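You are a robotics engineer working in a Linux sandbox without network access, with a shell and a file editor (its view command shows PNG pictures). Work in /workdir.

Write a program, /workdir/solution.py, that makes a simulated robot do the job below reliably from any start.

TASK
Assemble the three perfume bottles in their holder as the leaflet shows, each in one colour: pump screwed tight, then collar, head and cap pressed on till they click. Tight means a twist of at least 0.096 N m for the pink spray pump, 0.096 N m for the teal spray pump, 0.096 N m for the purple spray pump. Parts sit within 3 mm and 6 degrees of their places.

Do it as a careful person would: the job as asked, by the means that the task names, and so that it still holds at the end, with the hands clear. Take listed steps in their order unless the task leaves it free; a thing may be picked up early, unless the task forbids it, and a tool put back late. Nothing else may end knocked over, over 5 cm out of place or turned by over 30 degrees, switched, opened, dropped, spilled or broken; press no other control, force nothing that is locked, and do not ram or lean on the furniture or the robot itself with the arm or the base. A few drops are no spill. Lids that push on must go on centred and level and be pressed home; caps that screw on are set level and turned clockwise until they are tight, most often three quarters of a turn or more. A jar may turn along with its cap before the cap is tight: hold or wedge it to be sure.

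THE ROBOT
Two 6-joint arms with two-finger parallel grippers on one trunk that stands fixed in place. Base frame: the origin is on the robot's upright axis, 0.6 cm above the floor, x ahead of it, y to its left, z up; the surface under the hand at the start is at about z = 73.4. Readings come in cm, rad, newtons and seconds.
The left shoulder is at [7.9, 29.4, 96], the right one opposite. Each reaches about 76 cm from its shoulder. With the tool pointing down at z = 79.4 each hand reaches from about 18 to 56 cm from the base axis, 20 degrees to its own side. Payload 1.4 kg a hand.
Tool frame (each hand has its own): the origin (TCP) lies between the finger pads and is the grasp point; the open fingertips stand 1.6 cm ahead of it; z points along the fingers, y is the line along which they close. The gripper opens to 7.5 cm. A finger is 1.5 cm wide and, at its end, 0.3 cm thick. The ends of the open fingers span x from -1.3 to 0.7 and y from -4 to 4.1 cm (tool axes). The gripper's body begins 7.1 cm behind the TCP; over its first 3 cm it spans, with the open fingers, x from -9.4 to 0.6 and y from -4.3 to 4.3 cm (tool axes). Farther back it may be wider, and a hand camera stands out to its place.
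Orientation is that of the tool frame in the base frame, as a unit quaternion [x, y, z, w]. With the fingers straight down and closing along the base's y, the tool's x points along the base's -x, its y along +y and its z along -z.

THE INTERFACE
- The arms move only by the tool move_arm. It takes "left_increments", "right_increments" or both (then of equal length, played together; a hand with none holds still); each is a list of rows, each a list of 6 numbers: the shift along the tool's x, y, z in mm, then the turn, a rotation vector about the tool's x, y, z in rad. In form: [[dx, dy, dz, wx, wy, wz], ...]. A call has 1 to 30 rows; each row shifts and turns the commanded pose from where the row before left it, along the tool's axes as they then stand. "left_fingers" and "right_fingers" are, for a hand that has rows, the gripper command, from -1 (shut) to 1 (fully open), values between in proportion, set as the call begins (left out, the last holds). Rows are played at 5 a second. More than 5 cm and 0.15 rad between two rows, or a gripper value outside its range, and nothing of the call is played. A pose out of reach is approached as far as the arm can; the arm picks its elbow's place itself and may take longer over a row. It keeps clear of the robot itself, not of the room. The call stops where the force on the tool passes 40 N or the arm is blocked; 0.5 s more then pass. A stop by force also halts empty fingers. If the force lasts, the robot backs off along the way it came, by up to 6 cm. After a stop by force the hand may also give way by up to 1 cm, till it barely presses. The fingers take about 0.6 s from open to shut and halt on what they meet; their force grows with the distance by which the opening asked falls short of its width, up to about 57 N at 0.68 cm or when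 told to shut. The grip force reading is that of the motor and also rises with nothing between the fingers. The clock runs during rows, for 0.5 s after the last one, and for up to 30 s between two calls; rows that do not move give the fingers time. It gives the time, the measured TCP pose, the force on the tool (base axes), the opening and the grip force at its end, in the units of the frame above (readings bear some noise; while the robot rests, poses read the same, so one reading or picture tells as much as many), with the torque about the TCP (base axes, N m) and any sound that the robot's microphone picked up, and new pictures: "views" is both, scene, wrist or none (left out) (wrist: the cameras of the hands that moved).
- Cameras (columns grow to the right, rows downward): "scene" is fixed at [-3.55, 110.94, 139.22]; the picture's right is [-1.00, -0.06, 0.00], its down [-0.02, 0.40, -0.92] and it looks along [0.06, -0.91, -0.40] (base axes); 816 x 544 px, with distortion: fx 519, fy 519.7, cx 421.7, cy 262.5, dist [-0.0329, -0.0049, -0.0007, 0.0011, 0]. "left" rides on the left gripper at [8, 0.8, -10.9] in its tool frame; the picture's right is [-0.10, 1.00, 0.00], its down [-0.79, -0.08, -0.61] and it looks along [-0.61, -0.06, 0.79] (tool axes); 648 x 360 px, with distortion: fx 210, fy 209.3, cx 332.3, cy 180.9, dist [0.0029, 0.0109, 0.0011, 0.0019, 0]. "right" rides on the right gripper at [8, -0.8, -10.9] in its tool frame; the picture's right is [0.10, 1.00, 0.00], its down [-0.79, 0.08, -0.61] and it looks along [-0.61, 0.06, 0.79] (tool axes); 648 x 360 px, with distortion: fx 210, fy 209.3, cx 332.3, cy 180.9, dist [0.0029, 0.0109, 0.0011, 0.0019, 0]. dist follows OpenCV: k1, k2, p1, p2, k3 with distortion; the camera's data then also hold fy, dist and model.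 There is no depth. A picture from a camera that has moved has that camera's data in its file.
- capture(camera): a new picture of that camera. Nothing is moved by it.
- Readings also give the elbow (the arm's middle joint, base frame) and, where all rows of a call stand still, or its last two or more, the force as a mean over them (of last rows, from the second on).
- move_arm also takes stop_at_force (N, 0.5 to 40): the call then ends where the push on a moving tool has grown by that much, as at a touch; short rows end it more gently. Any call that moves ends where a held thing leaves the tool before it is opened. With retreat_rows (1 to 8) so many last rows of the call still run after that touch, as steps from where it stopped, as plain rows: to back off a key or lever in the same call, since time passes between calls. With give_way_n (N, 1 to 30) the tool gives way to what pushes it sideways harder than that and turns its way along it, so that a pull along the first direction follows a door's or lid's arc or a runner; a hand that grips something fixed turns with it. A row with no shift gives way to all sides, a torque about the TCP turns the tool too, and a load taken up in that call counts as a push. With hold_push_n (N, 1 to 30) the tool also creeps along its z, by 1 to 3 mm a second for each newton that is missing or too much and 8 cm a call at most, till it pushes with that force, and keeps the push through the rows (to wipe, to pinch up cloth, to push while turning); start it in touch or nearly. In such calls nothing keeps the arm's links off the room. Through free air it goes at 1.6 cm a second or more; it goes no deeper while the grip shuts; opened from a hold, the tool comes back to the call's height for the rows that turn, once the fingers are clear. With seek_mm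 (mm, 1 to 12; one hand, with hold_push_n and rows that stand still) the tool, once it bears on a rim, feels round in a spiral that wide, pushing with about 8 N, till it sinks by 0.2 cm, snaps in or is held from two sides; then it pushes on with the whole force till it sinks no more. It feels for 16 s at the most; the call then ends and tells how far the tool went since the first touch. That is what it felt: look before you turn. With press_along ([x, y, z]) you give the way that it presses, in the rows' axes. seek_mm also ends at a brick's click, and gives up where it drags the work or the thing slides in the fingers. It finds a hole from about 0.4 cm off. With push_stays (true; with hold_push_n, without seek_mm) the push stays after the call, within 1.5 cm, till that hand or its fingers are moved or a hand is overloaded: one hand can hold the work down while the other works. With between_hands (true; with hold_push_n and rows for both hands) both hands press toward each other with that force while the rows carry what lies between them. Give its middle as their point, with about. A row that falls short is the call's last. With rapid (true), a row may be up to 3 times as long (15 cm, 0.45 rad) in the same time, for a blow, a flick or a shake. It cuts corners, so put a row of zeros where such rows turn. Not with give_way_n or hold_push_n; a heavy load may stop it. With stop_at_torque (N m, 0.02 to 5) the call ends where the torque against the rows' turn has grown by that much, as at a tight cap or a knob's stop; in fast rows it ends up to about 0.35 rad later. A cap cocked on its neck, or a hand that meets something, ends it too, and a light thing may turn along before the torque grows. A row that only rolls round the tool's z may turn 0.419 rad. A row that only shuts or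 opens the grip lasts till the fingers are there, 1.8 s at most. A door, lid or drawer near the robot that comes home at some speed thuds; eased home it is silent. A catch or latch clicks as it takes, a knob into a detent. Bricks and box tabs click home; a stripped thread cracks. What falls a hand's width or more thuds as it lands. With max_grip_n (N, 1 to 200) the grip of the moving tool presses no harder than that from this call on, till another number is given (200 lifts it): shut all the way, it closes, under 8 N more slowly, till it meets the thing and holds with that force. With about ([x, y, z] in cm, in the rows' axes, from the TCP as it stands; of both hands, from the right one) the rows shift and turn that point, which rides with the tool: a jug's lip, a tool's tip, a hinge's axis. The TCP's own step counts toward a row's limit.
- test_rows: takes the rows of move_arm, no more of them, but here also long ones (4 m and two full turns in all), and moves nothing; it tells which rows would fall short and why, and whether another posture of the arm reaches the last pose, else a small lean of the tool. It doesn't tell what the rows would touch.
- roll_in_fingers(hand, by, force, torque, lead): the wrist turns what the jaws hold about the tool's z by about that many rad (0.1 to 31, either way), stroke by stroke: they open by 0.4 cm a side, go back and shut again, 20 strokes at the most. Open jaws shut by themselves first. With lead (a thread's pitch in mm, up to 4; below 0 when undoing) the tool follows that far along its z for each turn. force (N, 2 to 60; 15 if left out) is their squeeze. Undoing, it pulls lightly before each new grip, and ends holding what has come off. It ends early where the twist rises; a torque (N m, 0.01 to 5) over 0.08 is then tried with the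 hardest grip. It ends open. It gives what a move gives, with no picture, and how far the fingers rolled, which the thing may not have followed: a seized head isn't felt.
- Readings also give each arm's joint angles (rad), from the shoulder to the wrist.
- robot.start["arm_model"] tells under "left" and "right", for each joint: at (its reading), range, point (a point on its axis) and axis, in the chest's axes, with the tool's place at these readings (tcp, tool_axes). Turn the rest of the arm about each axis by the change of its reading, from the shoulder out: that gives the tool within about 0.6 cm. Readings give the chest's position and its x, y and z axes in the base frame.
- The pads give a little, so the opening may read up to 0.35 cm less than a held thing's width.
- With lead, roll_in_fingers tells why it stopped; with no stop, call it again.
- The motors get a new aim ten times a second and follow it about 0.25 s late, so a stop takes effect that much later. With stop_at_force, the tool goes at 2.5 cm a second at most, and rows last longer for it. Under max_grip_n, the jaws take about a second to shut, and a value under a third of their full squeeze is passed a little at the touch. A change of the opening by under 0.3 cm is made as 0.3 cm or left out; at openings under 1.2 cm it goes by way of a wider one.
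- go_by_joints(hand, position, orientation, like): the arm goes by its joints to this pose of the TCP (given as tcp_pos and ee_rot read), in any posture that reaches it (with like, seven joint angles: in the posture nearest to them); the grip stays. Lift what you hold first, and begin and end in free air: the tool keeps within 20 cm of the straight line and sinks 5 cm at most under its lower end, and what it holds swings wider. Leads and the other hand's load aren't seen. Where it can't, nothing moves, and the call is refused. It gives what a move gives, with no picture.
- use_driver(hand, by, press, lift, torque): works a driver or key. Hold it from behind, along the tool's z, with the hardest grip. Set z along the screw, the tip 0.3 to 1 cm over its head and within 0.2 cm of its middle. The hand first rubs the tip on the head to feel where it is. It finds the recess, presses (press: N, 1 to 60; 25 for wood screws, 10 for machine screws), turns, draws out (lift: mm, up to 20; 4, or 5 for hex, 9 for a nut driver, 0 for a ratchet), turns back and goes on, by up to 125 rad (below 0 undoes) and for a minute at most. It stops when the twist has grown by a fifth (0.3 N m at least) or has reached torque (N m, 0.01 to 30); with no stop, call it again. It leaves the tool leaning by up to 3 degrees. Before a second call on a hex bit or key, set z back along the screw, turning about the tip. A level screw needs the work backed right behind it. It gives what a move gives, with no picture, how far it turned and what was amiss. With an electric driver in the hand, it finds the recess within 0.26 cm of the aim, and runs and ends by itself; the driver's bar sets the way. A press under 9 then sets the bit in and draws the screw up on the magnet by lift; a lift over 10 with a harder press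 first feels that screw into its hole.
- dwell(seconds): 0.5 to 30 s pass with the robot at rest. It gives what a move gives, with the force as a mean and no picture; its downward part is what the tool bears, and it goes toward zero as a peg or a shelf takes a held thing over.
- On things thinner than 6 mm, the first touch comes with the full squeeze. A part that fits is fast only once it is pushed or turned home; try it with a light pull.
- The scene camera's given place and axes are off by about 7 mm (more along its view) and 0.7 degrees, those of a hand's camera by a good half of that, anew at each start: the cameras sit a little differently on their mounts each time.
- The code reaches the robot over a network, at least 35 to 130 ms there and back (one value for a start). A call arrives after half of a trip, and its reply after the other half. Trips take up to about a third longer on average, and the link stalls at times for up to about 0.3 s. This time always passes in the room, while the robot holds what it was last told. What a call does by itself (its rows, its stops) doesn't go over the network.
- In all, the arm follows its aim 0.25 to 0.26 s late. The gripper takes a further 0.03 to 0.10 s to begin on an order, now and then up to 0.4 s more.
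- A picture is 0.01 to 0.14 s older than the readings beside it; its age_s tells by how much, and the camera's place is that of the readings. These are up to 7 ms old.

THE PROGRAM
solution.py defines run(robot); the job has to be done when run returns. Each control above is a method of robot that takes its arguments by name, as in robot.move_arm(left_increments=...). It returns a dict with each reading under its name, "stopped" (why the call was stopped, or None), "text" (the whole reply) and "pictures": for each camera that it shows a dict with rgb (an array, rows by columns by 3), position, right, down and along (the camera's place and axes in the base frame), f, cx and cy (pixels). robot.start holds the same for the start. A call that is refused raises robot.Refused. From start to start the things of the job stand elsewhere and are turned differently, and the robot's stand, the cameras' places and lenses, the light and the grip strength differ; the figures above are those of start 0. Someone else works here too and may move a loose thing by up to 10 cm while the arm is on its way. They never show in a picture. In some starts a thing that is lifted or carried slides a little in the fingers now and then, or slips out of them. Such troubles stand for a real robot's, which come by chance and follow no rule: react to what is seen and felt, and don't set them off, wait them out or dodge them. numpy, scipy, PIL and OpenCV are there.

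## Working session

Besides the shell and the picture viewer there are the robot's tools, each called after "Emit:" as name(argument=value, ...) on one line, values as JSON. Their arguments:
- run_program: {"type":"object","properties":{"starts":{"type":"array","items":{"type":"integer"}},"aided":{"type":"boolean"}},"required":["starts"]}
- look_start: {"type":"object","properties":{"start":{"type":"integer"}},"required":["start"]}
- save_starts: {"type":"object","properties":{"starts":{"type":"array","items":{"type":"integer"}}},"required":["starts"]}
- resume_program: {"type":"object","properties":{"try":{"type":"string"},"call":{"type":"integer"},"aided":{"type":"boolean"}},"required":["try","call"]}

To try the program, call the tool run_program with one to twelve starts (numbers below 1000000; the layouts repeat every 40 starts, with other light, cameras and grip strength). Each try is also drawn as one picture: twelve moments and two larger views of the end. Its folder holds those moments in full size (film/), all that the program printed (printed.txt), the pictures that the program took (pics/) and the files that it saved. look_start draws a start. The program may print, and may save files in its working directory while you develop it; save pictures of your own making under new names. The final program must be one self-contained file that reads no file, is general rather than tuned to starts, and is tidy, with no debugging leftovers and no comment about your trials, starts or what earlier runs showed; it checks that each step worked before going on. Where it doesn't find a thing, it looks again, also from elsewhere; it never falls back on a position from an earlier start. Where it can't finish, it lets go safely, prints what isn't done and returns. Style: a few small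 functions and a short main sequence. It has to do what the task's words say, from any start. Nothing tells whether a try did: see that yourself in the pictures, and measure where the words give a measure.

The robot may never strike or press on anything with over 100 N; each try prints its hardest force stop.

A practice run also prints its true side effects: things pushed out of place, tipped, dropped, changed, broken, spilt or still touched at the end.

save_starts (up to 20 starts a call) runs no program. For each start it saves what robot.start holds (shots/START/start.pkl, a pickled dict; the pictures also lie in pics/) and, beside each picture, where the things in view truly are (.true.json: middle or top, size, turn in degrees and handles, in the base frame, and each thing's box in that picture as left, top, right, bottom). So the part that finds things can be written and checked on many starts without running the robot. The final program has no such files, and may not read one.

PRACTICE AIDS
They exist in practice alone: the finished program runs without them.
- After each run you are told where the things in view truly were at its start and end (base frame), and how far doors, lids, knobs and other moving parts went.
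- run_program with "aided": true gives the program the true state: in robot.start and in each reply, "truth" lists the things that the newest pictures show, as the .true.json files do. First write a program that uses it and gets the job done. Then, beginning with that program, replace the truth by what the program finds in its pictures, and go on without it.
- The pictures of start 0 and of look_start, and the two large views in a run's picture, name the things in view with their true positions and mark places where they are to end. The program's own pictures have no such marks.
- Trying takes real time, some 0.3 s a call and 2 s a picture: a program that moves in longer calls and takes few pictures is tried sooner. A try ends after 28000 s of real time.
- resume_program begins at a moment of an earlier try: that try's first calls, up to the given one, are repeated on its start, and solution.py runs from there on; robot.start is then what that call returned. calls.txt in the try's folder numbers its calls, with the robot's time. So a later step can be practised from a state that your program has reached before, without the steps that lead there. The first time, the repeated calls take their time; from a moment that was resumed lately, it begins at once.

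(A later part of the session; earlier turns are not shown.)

View /workdir/tmp/a.png

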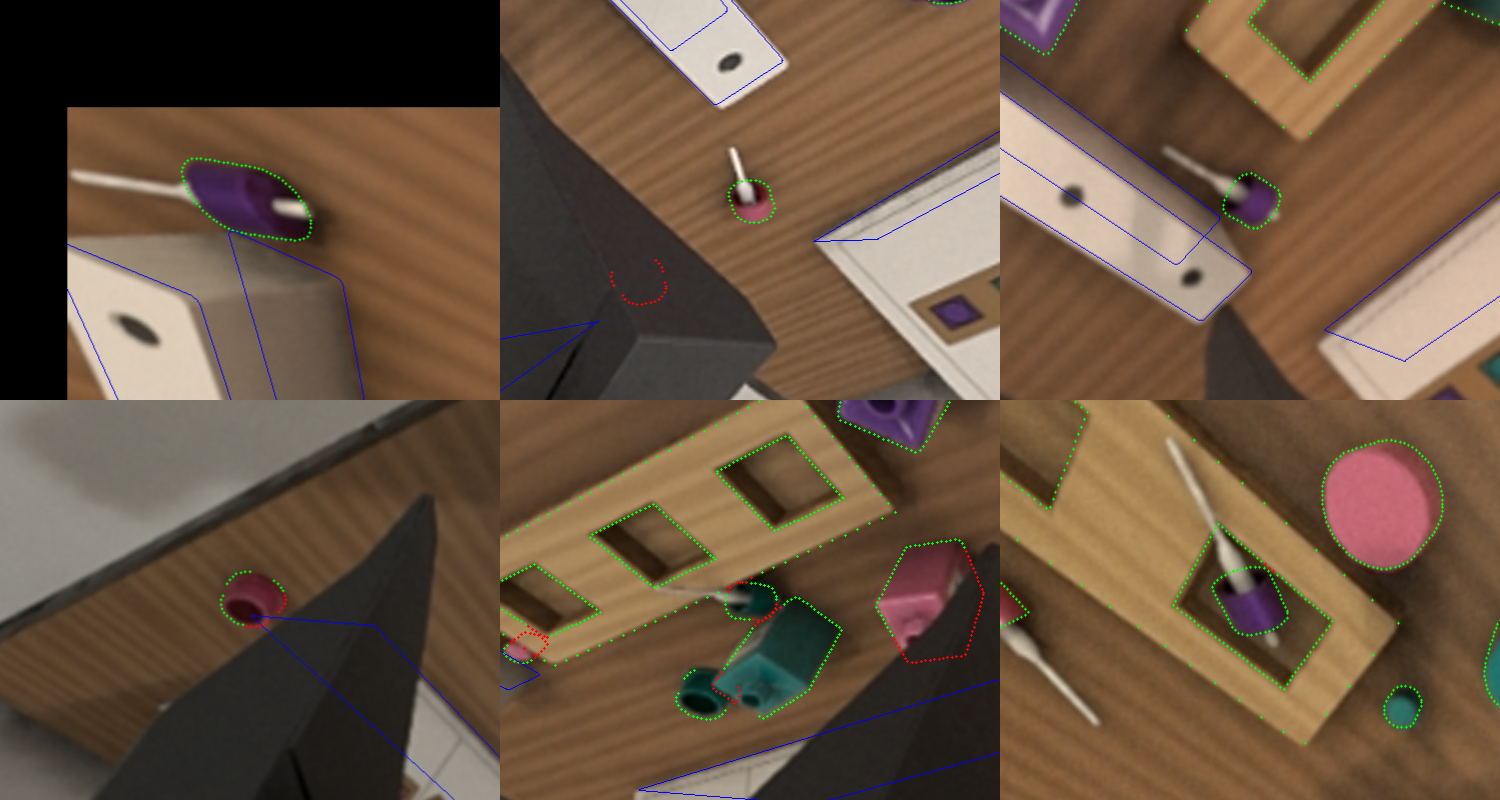

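```bash
cd /workdir && ls && wc -l src/* && cat build.sh && cat src/a_geom.py src/b_things.py
```

```text
__pycache__
build.sh
pics
runs
shots
solution.py
src
start0
tmp
  143 src/a_geom.py
  125 src/b_things.py
  282 src/c_vision.py
  132 src/d_world.py
   74 src/dev_log.py
  198 src/e_arm.py
  206 src/f_find.py
  213 src/g_plan.py
  246 src/h_handle.py
  124 src/i_job.py
 1743 total
#!/bin/bash
cd /workdir; cat src/[a-m]_*.py "$@" > solution.py; python3 -m py_compile solution.py
"""Assemble three perfume bottles in their holder: bottle, pump, collar, head and cap.

Lengths are in cm. The world frame is the base frame shifted so that the table top is z = 0.
A Kalman filter fits the outlines of all things to the hand cameras' pictures and, with them,
the errors of both arms. Grasps and paths are planned against that model of the room.
"""
import collections
import copy
import itertools

import cv2
import numpy as np
from scipy.spatial.transform import Rotation

# ---------------------------------------------------------------- geometry

X, Y, Z = np.eye(3)
DOWN = np.diag([-1.0, 1.0, -1.0])
norm = np.linalg.norm
inv = np.linalg.inv


def rot(vector):
    return Rotation.from_rotvec(vector).as_matrix()


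def rotvec(matrix):
    return Rotation.from_matrix(matrix).as_rotvec()


def pose(position=(0, 0, 0), axes=np.eye(3)):
    result = np.zeros(np.broadcast_shapes(np.shape(position)[:-1], axes.shape[:-2]) + (4, 4))
    result[..., :3, :3], result[..., :3, 3], result[..., 3, 3] = axes, position, 1
    return result


def apply(frame, points):
    offset = frame[:3, 3] if frame.ndim == 2 else frame[:, None, :3, 3]
    return points @ np.swapaxes(frame[..., :3, :3], -1, -2) + offset


def local(frame, points):
    return (points - frame[:3, 3]) @ frame[:3, :3]


def shifted(frames, shift):
    return pose(shift) @ frames


def nudge(frame, twist):
    """Shift a frame and turn it about its own origin, both in the outer axes."""
    return pose(frame[:3, 3] + twist[:3], rot(twist[3:]) @ frame[:3, :3])


def gap(start, end):
    """The twist that nudges start to end."""
    return np.r_[end[:3, 3] - start[:3, 3], rotvec(end[:3, :3] @ start[:3, :3].T)]


def lever(offset):
    """Matrix that carries a twist over to a point at the given offset."""
    result = np.eye(6)
    result[:3, 3:] = np.cross(np.eye(3), offset).T
    return result


def unit(vectors):
    return vectors / (norm(vectors, axis=-1, keepdims=True) + 1e-12)


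def heading(vector):
    return np.arctan2(vector[1], vector[0])


def spins(count):
    """Poses that are evenly turned about z."""
    return pose(axes=rot(np.outer(np.arange(count) * 2 * np.pi / count, Z)))


def tool_axes(yaw, tilt=0.0):
    """Tool axes with level jaws: fingers down, leaned forward by tilt, then turned by yaw."""
    return rot(np.multiply.outer(yaw, Z)) @ rot(np.multiply.outer(tilt, -Y)) @ DOWN


def box_distance(points, half):
    excess = np.abs(points) - half
    return norm(np.maximum(excess, 0), axis=-1) + np.minimum(excess.max(-1), 0)


# ---------------------------------------------------------------- kinematics

SHOULDERS = {"left": np.array([6.0, 30.0, 96.0]), "right": np.array([6.0, -30.0, 96.0])}
LINKS = np.array([[0, 0, 0], [2.0, 0, 0], [0, 0, 26.4], [24.5, 0, 6.0], [7.4, 0, 0], [0, 0, 0]])
JOINT_AXES = np.array([Z, Y, Y, Y, Z, X])
TOOL = pose([16.63, 0, -4.4], rot(Y * np.pi / 2))
LOWEST = np.array([-2.5, -1.53, -1.25, -1.535, -1.535, -2.059])
HIGHEST = np.array([2.5, 2.05, 1.48, 1.535, 1.535, 2.059])


def link_frames(joints):
    """The frames of the six joints and of the tool, from the shoulder."""
    frames = [np.eye(4)]
    for link, axis, angle in zip(LINKS, JOINT_AXES, np.transpose(joints)):
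        frames.append(frames[-1] @ pose(link, rot(np.multiply.outer(angle, axis))))
    return np.array(frames[1:] + [frames[-1] @ TOOL])


def joint_twists(joints):
    """The tool's twist for a unit turn of each joint, as columns."""
    frames = link_frames(joints)
    axes = np.einsum("nij,nj->ni", frames[:6, :3, :3], JOINT_AXES)
    return np.c_[np.cross(axes, frames[6, :3, 3] - frames[:6, :3, 3]), axes].T


def weight_torques(joints):
    """Rough torques (N m) that the arm's own weight puts on its joints."""
    frames = link_frames(joints)
    centres = np.vstack([frames[2:5, :3, 3], apply(frames[6], np.array([-4.4, 0, -9.0]))])
    weights = np.outer([1.0, 0.8, 0.5, 0.7], -0.098 * Z)
    return np.array([np.cross(centres - frame[:3, 3], weights)[max(j - 1, 0) if j < 5 else 3:].sum(0)
                     @ frame[:3, :3] @ JOINT_AXES[j] for j, frame in enumerate(frames[:6])])


def solve_joints(tools):
    """Joint angles for tool poses given from the shoulder, and their room to the limits."""
    side, along = tools[..., :3, 0], tools[..., :3, 2]
    wrist = tools[..., :3, 3] - TOOL[0, 3] * along + TOOL[2, 3] * side
    swing = np.arctan2(wrist[..., 1], wrist[..., 0])
    out = np.stack([np.cos(swing), np.sin(swing), 0 * swing], -1)
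    across = np.cross(Z, out)
    pitch = np.arctan2(-along[..., 2], (along * out).sum(-1))
    veer = np.arcsin(np.clip((along * across).sum(-1), -1, 1))
    hinge = np.sin(pitch)[..., None] * out + np.cos(pitch)[..., None] * Z
    roll = np.arctan2((tools[..., :3, 1] * hinge).sum(-1), -(side * hinge).sum(-1))
    reach = (wrist * out).sum(-1) - LINKS[1, 0] - LINKS[4, 0] * np.cos(pitch)
    rise = wrist[..., 2] + LINKS[4, 0] * np.sin(pitch)
    upper, fore = norm(LINKS[2]), norm(LINKS[3])
    bend = np.arccos(np.clip((reach ** 2 + rise ** 2 - upper ** 2 - fore ** 2) / (2 * upper * fore), -1, 1))
    shoulder = np.arctan2(reach, rise) - np.arctan2(fore * np.sin(bend), upper + fore * np.cos(bend))
    elbow = bend - np.arctan2(LINKS[3, 0], LINKS[3, 2])
    joints = np.stack([swing, shoulder, elbow, pitch - shoulder - elbow, veer, roll], -1)
    return joints, np.minimum(joints - LOWEST, HIGHEST - joints).min(-1)


# ---------------------------------------------------------------- things

COLOURS = ("pink", "teal", "purple")  # from left to right, as on the leaflet
KINDS = ("bottle", "pump", "collar", "head", "cap")  # in the leaflet's order
POCKET_HALF, POCKET_STEP, POCKET_FLOOR, HOLDER_TOP = np.array([1.82, 2.21]), 8.5, 0.58, 2.12
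# Heights above the bottle's foot at which a part rests loosely, and at which it is home.
SEATS = {"pump": (5.78, 5.24), "collar": (5.33, 5.2), "head": (7.5, 7.0), "cap": (5.63, 5.55)}
CORNERS = np.array([[1, 1], [-1, 1], [-1, -1], [1, -1]])


class Prism:
    """An upright prism on a rounded rectangle; given one half width only, a cylinder."""

    def __init__(self, bottom, top, half_x, half_y=None, radius=None, bevel=0.05):
        self.bottom, self.top, self.radius = bottom, top, radius or half_x
        self.half = np.array([half_x, half_y or half_x])
        angles = (np.arange(32) + 0.5) * np.pi / 16
        circle = np.c_[np.cos(angles), np.sin(angles)]
        rings = [(bottom, 0), (top - bevel, 0), (top - 0.3 * bevel, 0.3 * bevel), (top, 0.9 * bevel)]
        self.corners = np.vstack([np.c_[np.sign(circle) * (self.half - self.radius) + circle * (self.radius - inset),
                                        np.full(32, height)] for height, inset in rings])

    def distance(self, points):
        aside = box_distance(points[..., :2], self.half - self.radius) - self.radius
        above = np.maximum(self.bottom - points[..., 2], points[..., 2] - self.top)
        return np.hypot(np.maximum(aside, 0), np.maximum(above, 0)) + np.minimum(np.maximum(aside, above), 0)


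SHAPES = {
    "bottle": [Prism(0, 5.2, 2.08, 1.68, 0.28, 0.22), Prism(5.2, 6.2, 0.76)],
    "pump": [Prism(0, 1.5, 1.03)],
    "collar": [Prism(0, 0.35, 1.65), Prism(0, 1.65, 1.4, bevel=0.1)],
    "head": [Prism(0, 1.3, 0.68)],
    "cap": [Prism(0, 3.6, 1.64, bevel=0.1)],
    "holder": [Prism(0, HOLDER_TOP, 3.5, 12.5, 0.05)],
    "block": [Prism(0, 5.1, 8.5, 1.6, 0.2, 0.1)],
    "leaflet": [Prism(0, 30.0, 8.5, 21.0, 0.1)],
}
PUMP_RODS = [Prism(-4.27, -1.45, 0.15), Prism(-1.0, 0, 0.36), Prism(1.55, 2.45, 0.2)]  # tube, body, stem
POCKET = Prism(POCKET_FLOOR, 20, *POCKET_HALF, 0.05)
HOLDER_RIMS = [np.c_[CORNERS * half + [0, offset], np.full(4, HOLDER_TOP)] for half, offset in
               [(SHAPES["holder"][0].half, 0)] + [(POCKET_HALF, k * POCKET_STEP) for k in (-1, 0, 1)]]


class Thing:
    """A part or a fixture. While an arm holds it, its place is kept in that hand's frame."""

    def __init__(self, kind, colour, place=np.eye(4)):
        self.kind, self.colour, self.place = kind, colour, place
        self.prisms = SHAPES[kind]
        self.rods = PUMP_RODS if kind == "pump" else []
        self.arm = None
        self.handled = False
        self.turned = 0  # how far it has been screwed on
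        self.misses = 0  # pictures in a row that didn't show it where it should be

    def __str__(self):
        return f"{self.colour} {self.kind}"

    def at(self, place):
        twin = copy.copy(self)
        twin.place, twin.arm, twin.misses = place, None, 0
        return twin

    @property
    def frame(self):
        return self.arm.hand @ self.place if self.arm else self.place

    @property
    def middle(self):
        return apply(self.frame, Z * self.prisms[-1].top / 2)

    @property
    def skin(self):
        """A few points of the surface, in the thing's own frame."""
        return np.vstack([prism.corners[1::5] for prism in self.prisms] + [rod.corners[::24] for rod in self.rods])

    def distance(self, points):
        points = local(self.frame, points)
        distance = np.min([prism.distance(points) for prism in self.prisms + self.rods], axis=0)
        for offset in (-POCKET_STEP, 0, POCKET_STEP) if self.kind == "holder" else ():
            distance = np.maximum(distance, -POCKET.distance(points - offset * Y))
        return distance

    def rests(self):
        """The poses in which the part can rest on the table, the usual one first."""
        turns = {"bottle": [0 * X, X, Y], "pump": [Y], "collar": [0 * Y, 1.12 * Y, 2 * Y]}.get(self.kind, [0 * Y, Y, 2 * Y])
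        corners = np.vstack([prism.corners for prism in self.prisms])
        return [pose(-(corners @ axes[2]).min() * Z, axes) for axes in rot(np.array(turns) * np.pi / 2)]

    def join(self, part):
        """Make a part that is home a piece of this bottle's shape."""
        lift = SEATS[part.kind][1]
        self.prisms = self.prisms[:{"head": 3, "cap": 2}.get(part.kind, 1)]
        self.prisms += [Prism(prism.bottom + lift, prism.top + lift, prism.radius) for prism in part.prisms]
        self.rods = [Prism(rod.bottom + SEATS["pump"][1], rod.top + SEATS["pump"][1], rod.radius) for rod in PUMP_RODS[2:]]


# ---------------------------------------------------------------- the hand's shape

FULL_OPENING = 7.5
PAD = np.array([0, 0, 0.9])  # the middle of the fingertip pads, in the hand's frame
OPEN_TIP = np.array([0.6, 3.88, 1.42])  # the corner of an open finger that its camera sees topmost
# Sections of a finger: z, least x, greatest x and thickness.
FINGER = np.array([[1.63, -0.6, 0.55, 0.25], [0.2, -1.6, 0.7, 0.45], [-1.8, -2.9, 0.7, 0.9],
                   [-3.9, -4.4, 0.7, 1.7], [-5.4, -9.4, 0.7, 2.35], [-7.0, -9.4, 0.7, 2.35]])
# Balls round the gripper's body, the camera's rod and the camera: centre and radius.
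BODY = np.array([[x, y, -8.5, 2.0] for x in (-1.2, -4.4, -7.6) for y in (-3.2, 0, 3.2)]
                + [[-4.4, 0, z, 3.3] for z in (-12, -15, -18)]
                + [[x, 0, -12, 1.3] for x in (1, 3.5, 6)] + [[8.8, 0, -12, 2.2]])


def finger_corners(opening, sections=FINGER):
    """Corners of both fingers, by finger, section and corner."""
    return np.array([[[[x, side * (opening / 2 + y), z] for x in (least, (least + most) / 2, most) for y in (0, thick)]
                      for z, least, most, thick in sections] for side in (-1, 1)])


def hand_balls(opening):
    """The hand as balls (centre and radius) in its own frame."""
    sections = np.vstack([FINGER, (FINGER[1:4] + FINGER[:3]) / 2])
    points = finger_corners(opening, sections).reshape(-1, 3)
    return np.vstack([np.c_[points, np.zeros(len(points))], BODY])
```

```bash
cd /workdir && cat src/c_vision.py src/d_world.py src/e_arm.py
```

```text
# ---------------------------------------------------------------- pictures

GREY_PATCH = np.s_[305:345, 230:400]  # the gripper's body, which gives the white balance


def sample(image, pixels):
    pixels = pixels.astype(np.float32)
    flat = pixels[None] if pixels.ndim == 2 else pixels
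    values = cv2.remap(image, flat[..., 0], flat[..., 1], cv2.INTER_LINEAR, borderMode=cv2.BORDER_REPLICATE)
    return (values[0] if pixels.ndim == 2 else values).astype(np.float32) / 255


def colour_masks(rgb):
    logs = np.log(cv2.GaussianBlur(rgb.astype(np.float32), (0, 0), 0.7) + 6)
    logs -= logs[GREY_PATCH].mean((0, 1))
    red, light, blue = logs[..., 0] - logs[..., 1], logs[..., 1], logs[..., 2] - logs[..., 1]
    neutral = np.hypot(red, blue) < 0.16
    masks = {"pink": (red > 0.36) & (blue > -0.04) & (blue < 0.75 * red),
             "purple": (blue > 0.2) & (red > 0.1) & (blue > 0.9 * red),
             "teal": (red < -0.17) & (blue > 0.6 * red - 0.1),
             "wooden": (blue < -0.15) & (red > 0.03) & (red < 0.1 - 1.1 * blue),
             "white": neutral & (light > 0.55),
             "black": neutral & (light < 0.4)}
    wood = masks["wooden"]
    masks["pale"] = wood
    if wood.sum() > 1000:  # the holder's wood is yellower and lighter than the table's
        yellow = blue * np.median(red[wood]) / np.median(blue[wood]) - red
        masks["pale"] = wood * np.clip((yellow + 0.12 * (light - np.median(light[wood]))) / 0.16, 0, 1)
    masks = {name: (mask * 255).astype(np.uint8) for name, mask in masks.items()}
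    masks["purple"] = cv2.dilate(masks["purple"], np.ones((3, 3))) * (blue > -0.05)  # its edge drowns in the wood's colour
    ridges = cv2.morphologyEx(logs.min(-1), cv2.MORPH_TOPHAT, np.ones((11, 11)))
    masks["streak"] = cv2.dilate(np.clip(ridges * 500 - 50, 0, 255).astype(np.uint8), np.ones((3, 3)))
    return masks


class Picture:
    """A hand camera's picture with the state in which the arm took it."""

    def __init__(self, data, arm):
        self.arm, self.posture, self.opening = arm, arm.posture, arm.opening
        self.rgb = np.ascontiguousarray(data["rgb"], np.uint8)
        self.size = np.array(self.rgb.shape[1::-1])
        self.focal = np.array([data["f"], data.get("fy", data["f"])])
        self.centre = np.array([data["cx"], data["cy"]])
        self.distortion = np.array(data.get("dist", np.zeros(5)))
        self.masks = colour_masks(self.rgb)
        self.free = self.beside_gripper()

    @property
    def camera(self):
        return self.arm.true_hand(self.posture) @ self.arm.mount

    def project(self, points):
        """Pixels of points that are given in the camera's frame."""
        x, y = np.moveaxis(points[..., :2] / np.maximum(points[..., 2:], 0.1), -1, 0)
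        k1, k2, p1, p2 = self.distortion[:4]
        square = np.minimum(x * x + y * y, 4)
        radial = 1 + k1 * square + k2 * square ** 2 + 2 * np.clip(p1 * y + p2 * x, -0.01, 0.01)
        return np.stack([x * radial + p2 * square, y * radial + p1 * square], -1) * self.focal + self.centre

    def ray(self, pixel):
        ray = np.r_[(pixel - self.centre) / self.focal, 1]
        return ray + np.r_[(pixel - self.project(ray)) / self.focal, 0]

    def point_at(self, pixel, height):
        camera = self.camera
        ray = camera[:3, :3] @ self.ray(pixel)
        return camera[:3, 3] + ray * (height - camera[2, 3]) / min(ray[2], -0.01)

    def beside_gripper(self):
        """Mask of what neither the picture's border nor the hand itself hides."""
        hidden = np.full(self.rgb.shape[:2], 255, np.uint8)
        hidden[1:-1, 1:-1] = 0
        solids = [finger[k:k + 2].reshape(-1, 3) for finger in finger_corners(self.opening) for k in range(5)]
        solids.append(np.array(list(itertools.product((0.7, -4), (-5.5, 5.5), (-6.0, -13)))))
        for solid in solids:
            pixels = self.project(local(self.arm.mount, solid))
            cv2.fillConvexPoly(hidden, cv2.convexHull(np.round(pixels).astype(np.int32)), 255)
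        return 255 - cv2.dilate(hidden, np.ones((7, 7)))


def fingertip_pixels(pictures):
    """The open fingertips, which stay sharp in the mean of pictures from different places."""
    mean = np.mean([picture.rgb[..., 0] for picture in pictures], axis=0, dtype=np.float32)
    tips = []
    for side in (-1, 1):
        guess = pictures[0].project(local(pictures[0].arm.mount, OPEN_TIP * [1, side, 1]))
        left, top = np.round(guess).astype(int) - 35
        window = cv2.resize(mean[top:top + 70, left:left + 70], None, fx=4, fy=4, interpolation=cv2.INTER_CUBIC)
        dark = np.percentile(window[-40:], 8)
        mask = window < dark + 0.4 * (np.percentile(window, 60) - dark)
        labels = cv2.connectedComponents(mask.astype(np.uint8))[1]
        rows, columns = np.nonzero(labels == np.bincount(labels[-1], labels[-1] > 0).argmax())
        corner = np.array([columns[rows < rows.min() + 8].mean(), rows.min()])
        tips.append((corner + 0.5) / 4 - 0.5 + [left, top])
    return tips


# ---------------------------------------------------------------- outlines

class Outline:
    """Points on the outline that a thing should show in a picture."""

    def __init__(self, thing, picture, camera):
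        self.thing, self.picture, self.camera = thing, picture, camera
        self.view = inv(camera) @ thing.frame
        self.range = norm(thing.middle - camera[:3, 3])
        solids = HOLDER_RIMS if thing.kind == "holder" else [prism.corners for prism in thing.prisms]
        solids = [apply(self.view, solid) for solid in solids]
        self.hulls, self.points, self.normals = [], np.zeros((0, 3)), np.zeros((0, 2))
        pixels = picture.project(np.vstack(solids))
        self.low, self.high = pixels.min(0) - 3, pixels.max(0) + 3
        if thing.kind in (*KINDS, "holder") and (self.high > 0).all() and (self.low < picture.size).all():
            self.trace(solids)
        self.whole = max(len(self.points), 1)

    def trace(self, solids):
        owners = []
        for index, solid in enumerate(solids):
            if self.thing.kind == "holder":
                solid = np.vstack([np.linspace(a, b, 12) for a, b in zip(solid, np.roll(solid, 1, 0))])
                solid = solid[solid[:, 2] > 0.4 * norm(solid[:, :2], axis=1)]
            if len(solid) < 14 or solid[:, 2].min() < 1:
                continue
            flat = (solid[:, :2] / solid[:, 2:]).astype(np.float32)
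            start = solid[cv2.convexHull(flat, returnPoints=False).ravel()]
            corners = self.picture.project(start)
            sides = np.roll(corners, -1, 0) - corners
            normals = unit(sides[:, ::-1] * [1, -1])
            ends = np.cumsum(norm(sides, axis=1))
            steps = np.arange(0.01, ends[-1] - 0.01, max(1.5, ends[-1] / 90))
            side = np.searchsorted(ends, steps)
            rest = ((ends[side] - steps) / norm(sides[side], axis=1))[:, None]
            is_pocket = self.thing.kind == "holder" and index > 0
            self.points = np.vstack([self.points, start[side] * rest + np.roll(start, -1, 0)[side] * (1 - rest)])
            self.normals = np.vstack([self.normals, normals[side] * (-1 if is_pocket else 1)])
            owners += [len(self.hulls)] * len(side)
            real = norm(sides, axis=1) > 1e-3
            self.hulls.append((normals[real], (normals * corners).sum(1)[real]))
        if self.thing.kind != "holder" and len(self.hulls) > 1:
            outside = self.outside(self.pixels)
            outside[owners, np.arange(len(owners))] = np.inf
            self.keep(outside.min(0) > 1)

    @property
    def pixels(self):
        return self.picture.project(self.points)

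    def outside(self, pixels):
        """How far pixels lie outside each of the thing's convex pieces."""
        return np.array([(pixels @ normals.T - offsets).max(1) for normals, offsets in self.hulls])

    def keep(self, chosen):
        self.points, self.normals = self.points[chosen], self.normals[chosen]

    def in_sight(self, points, others):
        """Which of the points no other thing hides or blends with."""
        if not len(points):
            return np.zeros(0, bool)
        pixels, eye = self.picture.project(points), self.camera[:3, 3]
        clear = sample(self.picture.free, pixels) > 0.9
        for other in others:
            if other.thing is self.thing or (other.low > pixels.max(0)).any() or (other.high < pixels.min(0)).any():
                continue
            if other.thing.kind not in KINDS:
                clear &= ~blocks_sight(other.thing, apply(self.camera, points), eye)
            elif other.hulls and (other.range < self.range or other.thing.colour == self.thing.colour
                                  or self.thing.kind not in KINDS):
                clear &= other.outside(pixels).min(0) > 2
        return clear

    def contrast(self, reach):
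        """The best share of the outline that has the thing's colour inside only, and the points' shifts."""
        mask, pixels = self.picture.masks[self.thing.colour], self.pixels
        steps = np.linspace(-reach, reach, 2 * int(min(reach, 12)) + 1)
        turns = np.linspace(-reach, reach, 7) / 2 if self.thing.kind == "holder" else [0]
        moves = np.stack(np.meshgrid(steps, steps, turns), -1).reshape(-1, 1, 3)
        spokes = (pixels - pixels.mean(0))[:, ::-1] * [1, -1]
        spokes /= norm(spokes, axis=1).max() + 1e-9
        some = slice(0, None, len(pixels) // 50 + 1)
        places, across = pixels[some] + moves[..., :2] + moves[..., 2:] * spokes[some], self.normals[some] * max(1.2, reach / 10)
        scores = (sample(mask, places - across) - sample(mask, places + across)).mean(1)
        best = np.argmax(scores - 0.1 * norm(moves[:, 0], axis=1) / (reach + 1))
        return scores[best], moves[best, :, :2] + moves[best, :, 2:] * spokes

    def edge_offsets(self, offsets, reach):
        """How far out the picture's edge lies from each point, and where there is one."""
        pixels, rgb = self.pixels, self.picture.rgb

        def across(image, offsets, steps):
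            return sample(image, pixels[:, None] + (offsets[:, None] + steps)[..., None] * self.normals[:, None])

        steps = np.arange(-reach, reach + 0.1, 0.5)
        if self.thing.kind == "holder":
            inner, outer = (np.log(across(rgb, offsets + d, steps)[..., 1] + 0.03) for d in (-0.7, 0.7))
            strength = (inner - outer) * across(self.picture.masks["wooden"], offsets - 2, steps) / 0.07
        else:
            mask = self.picture.masks[self.thing.colour]
            strength = sum(across(mask, offsets - d, steps) - across(mask, offsets + d, steps)
                           for d in (0.5, 1.5, 2.5)) / 2.2
        offsets = offsets + steps[(strength * (1 - 0.03 * np.abs(steps))).argmax(1)]
        for _ in range(2):
            profile = across(rgb, offsets, np.arange(-2, 2.1, 0.5)) ** 1.8
            inner, outer = profile[:, :2].mean(1), profile[:, -2:].mean(1)
            weights, shade = inner - outer, unit(inner + outer)
            if self.thing.kind in KINDS:
                weights = weights - 0.8 * shade * (weights * shade).sum(1, keepdims=True)
            share = np.einsum("nkc,nc->nk", profile - outer[:, None], weights)
            share /= ((inner - outer) * weights).sum(1, keepdims=True) + 1e-9
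            offsets = offsets + 0.5 * np.clip(share[:, 1:-1], -0.2, 1.2).sum(1) - 1.75
        return offsets, strength.max(1) > 1

    def rod_offsets(self, others, shift, reach):
        """Points on the middle line of a pump's white rods, their normals and offsets."""
        spots = np.array([[height, rod.radius] for rod in self.thing.rods
                          for height in np.arange(rod.bottom + 0.25, rod.top - 0.15, 0.15)])
        points = apply(self.view, np.outer(spots[:, 0], Z))
        pixels = self.picture.project(points)
        widths = np.maximum(spots[:, 1] * self.picture.focal[0] / np.maximum(points[:, 2], 1), 1)
        normals = unit((self.picture.project(points + 0.01 * self.view[:3, 2]) - pixels)[:, ::-1] * [1, -1])
        steps = (normals @ shift)[:, None] + np.arange(-reach, reach + 0.1, 0.125)

        def blue(offsets):
            places = pixels[:, None] + (steps + offsets[:, None])[..., None] * normals[:, None]
            return sample(self.picture.rgb, places).min(-1)

        rises = [blue(side * (widths - 0.8)) - blue(side * (widths + 0.8)) for side in (-1, 1)]
        best = np.arange(len(points)), cv2.blur(rises[0] + rises[1], (7, 1)).argmax(1)
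        found = np.minimum(*rises)[best] > 0.02 + 0.1 * blue(0 * widths)[best]
        found &= self.in_sight(points, others) & (self.outside(pixels).min(0) > 2)
        return points[found], normals[found], steps[best][found]

    def slopes(self, points, normals):
        """Change of the points' offsets with a twist of the thing, in world axes."""
        depth = points[:, 2:]
        push = np.c_[normals, -(normals * points[:, :2] / depth).sum(1)] * self.picture.focal[0] / depth
        axes = self.camera[:3, :3]
        return np.c_[push @ axes.T, np.cross(points - self.view[:3, 3], push) @ axes.T]


def blocks_sight(fixture, points, eye):
    """Which points lie behind a box-shaped fixture; the holder's pockets are open."""
    prism, points, eye = fixture.prisms[0], local(fixture.frame, points), local(fixture.frame, eye)
    rays = eye - points + 1e-9
    crossings = [(np.r_[side * (prism.half + 0.15), height] - points) / rays
                 for side, height in ((-1, prism.bottom - 1), (1, prism.top + 0.15))]
    enters, leaves = np.minimum(*crossings).max(1), np.maximum(*crossings).min(1)
    hidden = (enters < leaves) & (leaves > 0) & (enters < 1)
    if fixture.kind == "holder":
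        for pocket in np.outer((-1, 0, 1), [0, POCKET_STEP]):
            ends = points[:, :2], (points + leaves[:, None] * rays)[:, :2]
            hidden &= np.max([box_distance(end - pocket, POCKET_HALF) for end in ends], axis=0) > 0
    return hidden


class Match:
    """The edges found along an outline, as normal equations for the thing's twist."""

    def __init__(self, outline, others, search, reach):
        self.thing = outline.thing
        self.plain = len(outline.points) > 0.6 * outline.whole and outline.range < 40
        self.filled = sample(outline.picture.masks[self.thing.colour], outline.pixels - 2.5 * outline.normals).mean()
        shifts = outline.contrast(search)[1] if search > reach else 0 * outline.normals
        shift, expected = shifts[0], (outline.normals * shifts).sum(1)
        offsets, found = outline.edge_offsets(expected, reach)
        self.share = np.mean(found & (np.abs(offsets) < 1))
        self.found = found.mean() > (0.2 if self.thing.kind not in KINDS else 0.4) and found.sum() >= 8
        expected = expected[found]
        slopes, offsets = outline.slopes(outline.points[found], outline.normals[found]), offsets[found]
        slopes = np.c_[slopes, outline.normals[found], np.ones(len(offsets))]
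< truncated lines 272-331 >
...e = nudge(thing.place, step[self.slots[str(thing)]])

    def constrain(self, thing, frame, deviations, support=None):
        """Correct the model by knowing how a thing rests on the table or on another thing."""
        slopes = self.thing_slopes(thing)
        if support:
            slopes -= lever(frame[:3, 3] - support.frame[:3, 3]) @ self.thing_slopes(support)
        spread = self.covariance @ slopes.T
        gain = spread @ inv(slopes @ spread + np.diag(np.square(deviations)))
        self.correct(gain @ gap(thing.frame, frame))
        self.covariance = self.covariance - gain @ spread.T

    def hand_slopes(self, arm, posture, point):
        """Twist of a point that rides with the hand, by all unknowns."""
        slopes = np.zeros((6, len(self.covariance)))
        slopes[:, self.slots[arm]] = lever(point - arm.true_hand(posture)[:3, 3]) @ arm.error_slopes(posture)
        return slopes

    def thing_slopes(self, thing):
        slopes, axes = np.zeros((6, len(self.covariance))), np.eye(3)
        if thing.arm:
            slopes, axes = self.hand_slopes(thing.arm, thing.arm.posture, thing.frame[:3, 3]), thing.arm.hand[:3, :3]
        slopes[:, self.slots[str(thing)]] = np.kron(np.eye(2), axes)
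        return slopes

    def hand_over(self, thing, arm):
        """From now on the thing rides with this arm's hand or, given None, rests where it is."""
        slot, before = self.slots[str(thing)], self.thing_slopes(thing)
        thing.place, thing.arm = inv(arm.hand) @ thing.frame if arm else thing.frame, arm
        after, change = self.thing_slopes(thing), np.eye(len(self.covariance))
        change[slot] += after[:, slot].T @ (before - after)
        self.covariance = change @ self.covariance @ change.T

    def outlines(self, picture):
        camera = picture.camera
        return [Outline(thing, picture, camera) for thing in self.things.values()]

    def matches(self, picture, covariance, widest, reach):
        """Each visible thing's match, with the slopes of its twist against the camera."""
        outlines = self.outlines(picture)
        camera_slopes = self.hand_slopes(picture.arm, picture.posture, np.zeros(3))
        for outline in outlines:
            outline.keep(outline.in_sight(outline.points, outlines))
            if len(outline.points) >= 10:
                slopes = self.thing_slopes(outline.thing) - lever(outline.thing.frame[:3, 3]) @ camera_slopes
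                moves = outline.slopes(outline.points, outline.normals)
                spread = np.sqrt(np.max((moves @ (slopes @ covariance @ slopes.T) * moves).sum(1)) + 1e-6)
                yield Match(outline, outlines, min(3 * spread, widest), reach), slopes

    def observe(self, picture):
        """Correct the model by a picture. Gives, for things in view, the share of outline that fits."""
        size = len(self.covariance)
        change, covariance, matches = np.zeros(size), self.covariance, []
        for widest, reach in ((24, 4), (12, 4), (0, 3), (0, 2), (0, 2)):
            matches = list(self.matches(picture, covariance, widest, reach))
            matrix, vector = np.zeros((size, size)), np.zeros(size)
            for match, slopes in matches:
                if match.found and (reach > 2 or match.share > 0.3):
                    matrix += slopes.T @ match.matrix @ slopes
                    vector += slopes.T @ match.vector
            covariance = np.linalg.solve(np.eye(size) + self.covariance @ matrix, self.covariance)
            step = covariance @ (vector + matrix @ change) - change
            change += step
            self.correct(step)
        self.covariance = (covariance + covariance.T) / 2
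        for match, _ in matches:
            match.thing.misses = 0 if match.filled > 0.25 else match.thing.misses + match.plain
        return {match.thing: match.share for match, _ in matches}

    def clearance(self, balls, skip=(), table=True):
        """Least distance of each set of balls (centre and radius) from the room and the things in it."""
        points, radii = balls[..., :3], balls[..., 3]
        room = (box_distance(points - BEAM_MIDDLE, BEAM_HALF) - radii).min(-1) - 0.8
        if table:
            room = np.minimum(room, (points[..., 2] - radii).min(-1))
        for thing in self.things.values():
            if thing not in skip and not thing.arm:
                size = 20 if thing.kind == "holder" or thing.kind == "block" else 30 if thing.kind == "leaflet" else 8
                near = np.square(points - thing.middle).sum(-1) < np.square(size + radii)
                distances = np.full(radii.shape, np.inf)
                distances[near] = thing.distance(points[near]) - radii[near]
                room = np.minimum(room, distances.min(-1) - (0.7 if thing.kind == "leaflet" else 0))
        return room


# ---------------------------------------------------------------- arms

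# An arm's errors, six numbers a row: twist of its base, joint offsets, sag per torque, backlash,
# twist of the tool, and a twist that is new in each posture.
USUAL_ERRORS = np.array([[0, 0, -74.0, 0, 0, 0], [0] * 6, [0, 0, 0.004, 0.004, 0, 0],
                         [0.0022, 0.0002, 0.0002, 0.0003, 0.0005, 0.0005], [0] * 6, [0] * 6])
ERROR_DOUBTS = np.array([[0.6, 0.4, 1.0, 0.005, 0.02, 0.003], [0.015, 0.025, 0.03, 0.045, 0.04, 0.045],
                         [0, 0.003, 0.007, 0.007, 0.007, 0.004], [0.0005] * 6,
                         [0.3, 0.3, 0.3, 0.008, 0.015, 0.03], [0.04] * 3 + [0.0015] * 3])
ERROR_DRIFT = np.array([[0.02] * 3 + [0.0004] * 3, [0.0006] * 6] + [[0] * 6] * 4)
STIFFNESS = np.array([80, 80, 80, 10, 10, 10])  # N m per rad


class Trouble(Exception):
    """A step has not worked."""


class Posture:
    """Joint angles, the side of its backlash that each joint rests on, and the torques on them."""

    def __init__(self, joints, lash):
        self.joints, self.lash, self.torques = joints, lash, weight_torques(joints)


class Arm:
    """One arm: its readings, its command and where its hand truly is."""

    def __init__(self, robot, side, world):
        self.robot, self.side, self.world = robot, side, world
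        self.shoulder = SHOULDERS[side]
        self.errors = USUAL_ERRORS.copy()
        self.posture = self.picture = None
        self.slack = np.zeros(6)  # by which the joints trail their command in free air
        self.clicks = 0
        self.least_opening = 0  # below which the jaws have lost what they held
        world.doubt(self, ERROR_DOUBTS.ravel())
        self.read(robot.start)
        self.command = self.reading
        data = robot.start["pictures"][side]
        axes = Rotation.from_matrix(np.transpose([data["right"], data["down"], data["along"]])).as_matrix()
        self.mount = inv(self.reading) @ pose(data["position"], axes)

    @property
    def held(self):
        return next((thing for thing in self.world.things.values() if thing.arm is self), None)

    def read(self, reply):
        self.reply = reply
        axes = Rotation.from_quat(reply[f"{self.side}_ee_rot"]).as_matrix()
        self.reading = pose(reply[f"{self.side}_tcp_pos"], axes)
        self.opening, self.squeeze = reply[f"{self.side}_gripper_width"], reply[f"{self.side}_finger_force"]
        self.force, self.moment = (np.array(reply[f"{self.side}_{name}"]) for name in ("ft_force", "moment"))
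        self.clicks += any(sound in str(reply.get("heard")) for sound in ("snap", "click"))
        joints = solve_joints(shifted(self.reading, -self.shoulder))[0]
        lash = np.clip(self.posture.lash - (joints - self.posture.joints) / 0.0022, -1, 1) if self.posture else 0 * joints
        self.take(Posture(joints, lash))

    def take(self, posture):
        """Go over to another posture; the farther off it is, the less the known errors hold."""
        way = norm(posture.joints - self.posture.joints) if self.posture else 0
        kept = 0.9 * np.exp(-way / 0.3)
        self.errors[5] *= kept
        self.world.fade(self.world.slots[self][-6:], kept)
        drift = ERROR_DRIFT * np.sqrt(way)
        drift[5] = ERROR_DOUBTS[5] * np.sqrt(1 - kept ** 2)
        self.world.doubt(self, drift.ravel())
        self.posture = posture
        self.hand = self.true_hand(posture)

    def correct(self, step):
        self.errors = self.errors + step.reshape(6, 6)
        self.hand = self.true_hand(self.posture)

    def true_joints(self, posture):
        return posture.joints + self.errors[1] + self.errors[2] * posture.torques + self.errors[3] * posture.lash

    def true_hand(self, posture):
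        base, tool = nudge(pose(self.shoulder), self.errors[0]), nudge(pose(), self.errors[4])
        return nudge(base @ link_frames(self.true_joints(posture))[6] @ tool, self.errors[5])

    def error_slopes(self, posture):
        hand, twists = self.true_hand(posture), joint_twists(self.true_joints(posture))
        return np.hstack([lever(hand[:3, 3] - self.shoulder - self.errors[0, :3]), twists, twists * posture.torques,
                          twists * posture.lash, np.kron(np.eye(2), hand[:3, :3]), np.eye(6)])

    def joints_for(self, hands, torques=None):
        """Joint readings that bring the hand to true poses, and their room to the limits."""
        base, tool = nudge(pose(self.shoulder), self.errors[0]), nudge(pose(), self.errors[4])
        joints = solve_joints(inv(base) @ hands @ inv(tool))[0]
        stretched = joints[..., 2] - LOWEST[2]
        joints = joints - self.errors[1] - self.errors[2] * (self.posture.torques if torques is None else torques)
        return joints, np.minimum(np.minimum(joints - LOWEST, HIGHEST - joints).min(-1), stretched)

    def exact_joints(self, hand):
        return self.joints_for(hand, weight_torques(self.joints_for(hand)[0]))[0]

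    def hands_at(self, joints):
        base, tool = nudge(pose(self.shoulder), self.errors[0]), nudge(pose(), self.errors[4])
        return base @ link_frames(joints + self.errors[1] + self.errors[2] * self.posture.torques)[6] @ tool

    def balls(self, hands, opening):
        """The hand, its wrist motor and its forearm at these poses, as balls in the world."""
        balls = hand_balls(opening)
        elbow, wrist, tool = link_frames(self.joints_for(hands)[0])[[2, 4, 6]]
        shoulder = hands @ inv(tool)
        centres = np.hstack([apply(hands, balls[:, :3]), apply(shoulder @ wrist, np.array([6.5 * Z])),
                             apply(shoulder @ elbow, np.linspace(LINKS[3], [6, 0, 6], 4))])
        return np.dstack([centres, np.tile(np.r_[balls[:, 3], [4.3] * 5], (len(hands), 1))])

    def rows_to(self, command):
        """Advance the command to a pose by as few rows as may be, rounded as the robot rounds them."""
        twist = gap(self.command, command)
        for left in range(int(max(norm(twist[:3]) / 4.8, norm(twist[3:]) / 0.145)), -1, -1):
            step = gap(pose(), inv(self.command) @ command) / (left + 1)
            step = np.r_[step[:3].round(2), step[3:].round(3)]
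            self.command = self.command @ nudge(pose(), step)
            yield (step * [10, 10, 10, 1, 1, 1]).round(3).tolist()

    def play(self, commands, opening=None, **options):
        """Send commanded poses."""
        if opening is not None:
            options[f"{self.side}_fingers"] = float(np.clip(2 * opening / FULL_OPENING - 1, -1, 1))
        rows = [row for command in commands for row in self.rows_to(command)]
        for first in range(0, len(rows), 30):
            self.read(self.robot.move_arm(**{f"{self.side}_increments": rows[first:first + 30]}, **options))
            stopped = self.reply["stopped"]
            if stopped or "out of reach" in self.reply["text"]:
                self.command = self.reading
            if stopped:
                raise Trouble(f"the {self.side} arm was stopped: {stopped}")
            if self.held and self.opening < self.least_opening:
                raise Trouble(f"the {self.held} has slipped out")

    def snap(self):
        """Come to rest and take a picture."""
        self.play([self.command], views="wrist")
        self.picture = Picture(self.reply["pictures"][self.side], self)
        return self.picture

    def look(self):
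        return self.world.observe(self.snap())

    def aim(self):
        """The joint angles that are commanded now."""
        return solve_joints(shifted(self.command, -self.shoulder))[0]

    def change_to(self, hand):
        """The change of the joint angles that takes the hand to a true pose."""
        return self.exact_joints(hand) - self.exact_joints(self.hand)

    def drive(self, path, **options):
        self.play(list(shifted(link_frames(np.array(path))[6], self.shoulder)), **options)

    def slide(self, hand, step=1.0, **options):
        """Move the hand straight to a true pose, by changing the command as much as the hand is off."""
        twist, aim = gap(self.hand, hand), self.aim()
        count = int(max(norm(twist[:3]) / step, norm(twist[3:]) / (0.05 * step))) + 1
        self.drive([aim + self.change_to(nudge(self.hand, twist * (k + 1) / count)) for k in range(count)], **options)

    def strain(self, force):
        """The change of the command that makes the blocked hand push down with a force."""
        return joint_twists(self.true_joints(self.posture))[2] * -force / 100 / STIFFNESS

    def relax(self):
        """Stop pushing."""
        self.drive(np.linspace(self.aim(), self.posture.joints + self.slack, 4)[1:])

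    def settle(self, hand, within=0.06, tries=8):
        """Correct the command until the hand rests at a true pose."""
        for _ in range(tries):
            if norm(gap(self.hand, hand) * [1, 1, 0.7, 3, 3, 3]) < within:
                break
            self.drive([self.aim() + 0.7 * self.change_to(hand)])

    def joint_path(self, waypoints, pace=1.0):
        """Joint angles through the waypoints, in steps that one row can take."""
        path = []
        for start, end in zip(waypoints, waypoints[1:]):
            tools = link_frames(np.linspace(start, end, 9))[6]
            steps = inv(tools[:-1]) @ tools[1:]
            size = max(norm(steps[:, :3, 3], axis=1).max() / 3.0, norm(rotvec(steps[:, :3, :3]), axis=1).max() / 0.12)
            path += list(np.linspace(start, end, int(8 * size / pace) + 2)[1:])

    def follow(self, waypoints, pace=1.0, **options):
        self.drive(self.joint_path([self.aim(), *waypoints], pace), **options)

    def calibrate_mount(self, pictures):
        """Place the camera against the fingers by where it sees their tips."""
        rays = [self.mount[:3, :3] @ pictures[0].ray(tip) for tip in fingertip_pixels(pictures)]
        first, second = (ray / ray[2] for ray in rays)
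        position = OPEN_TIP * [1, 0, 1] - (first + second) * OPEN_TIP[1] / norm(second - first)
        if norm(position - self.mount[:3, 3]) < 1.8:
            self.mount[:3, 3] = position
        for picture in pictures:
            picture.free = picture.beside_gripper()
```

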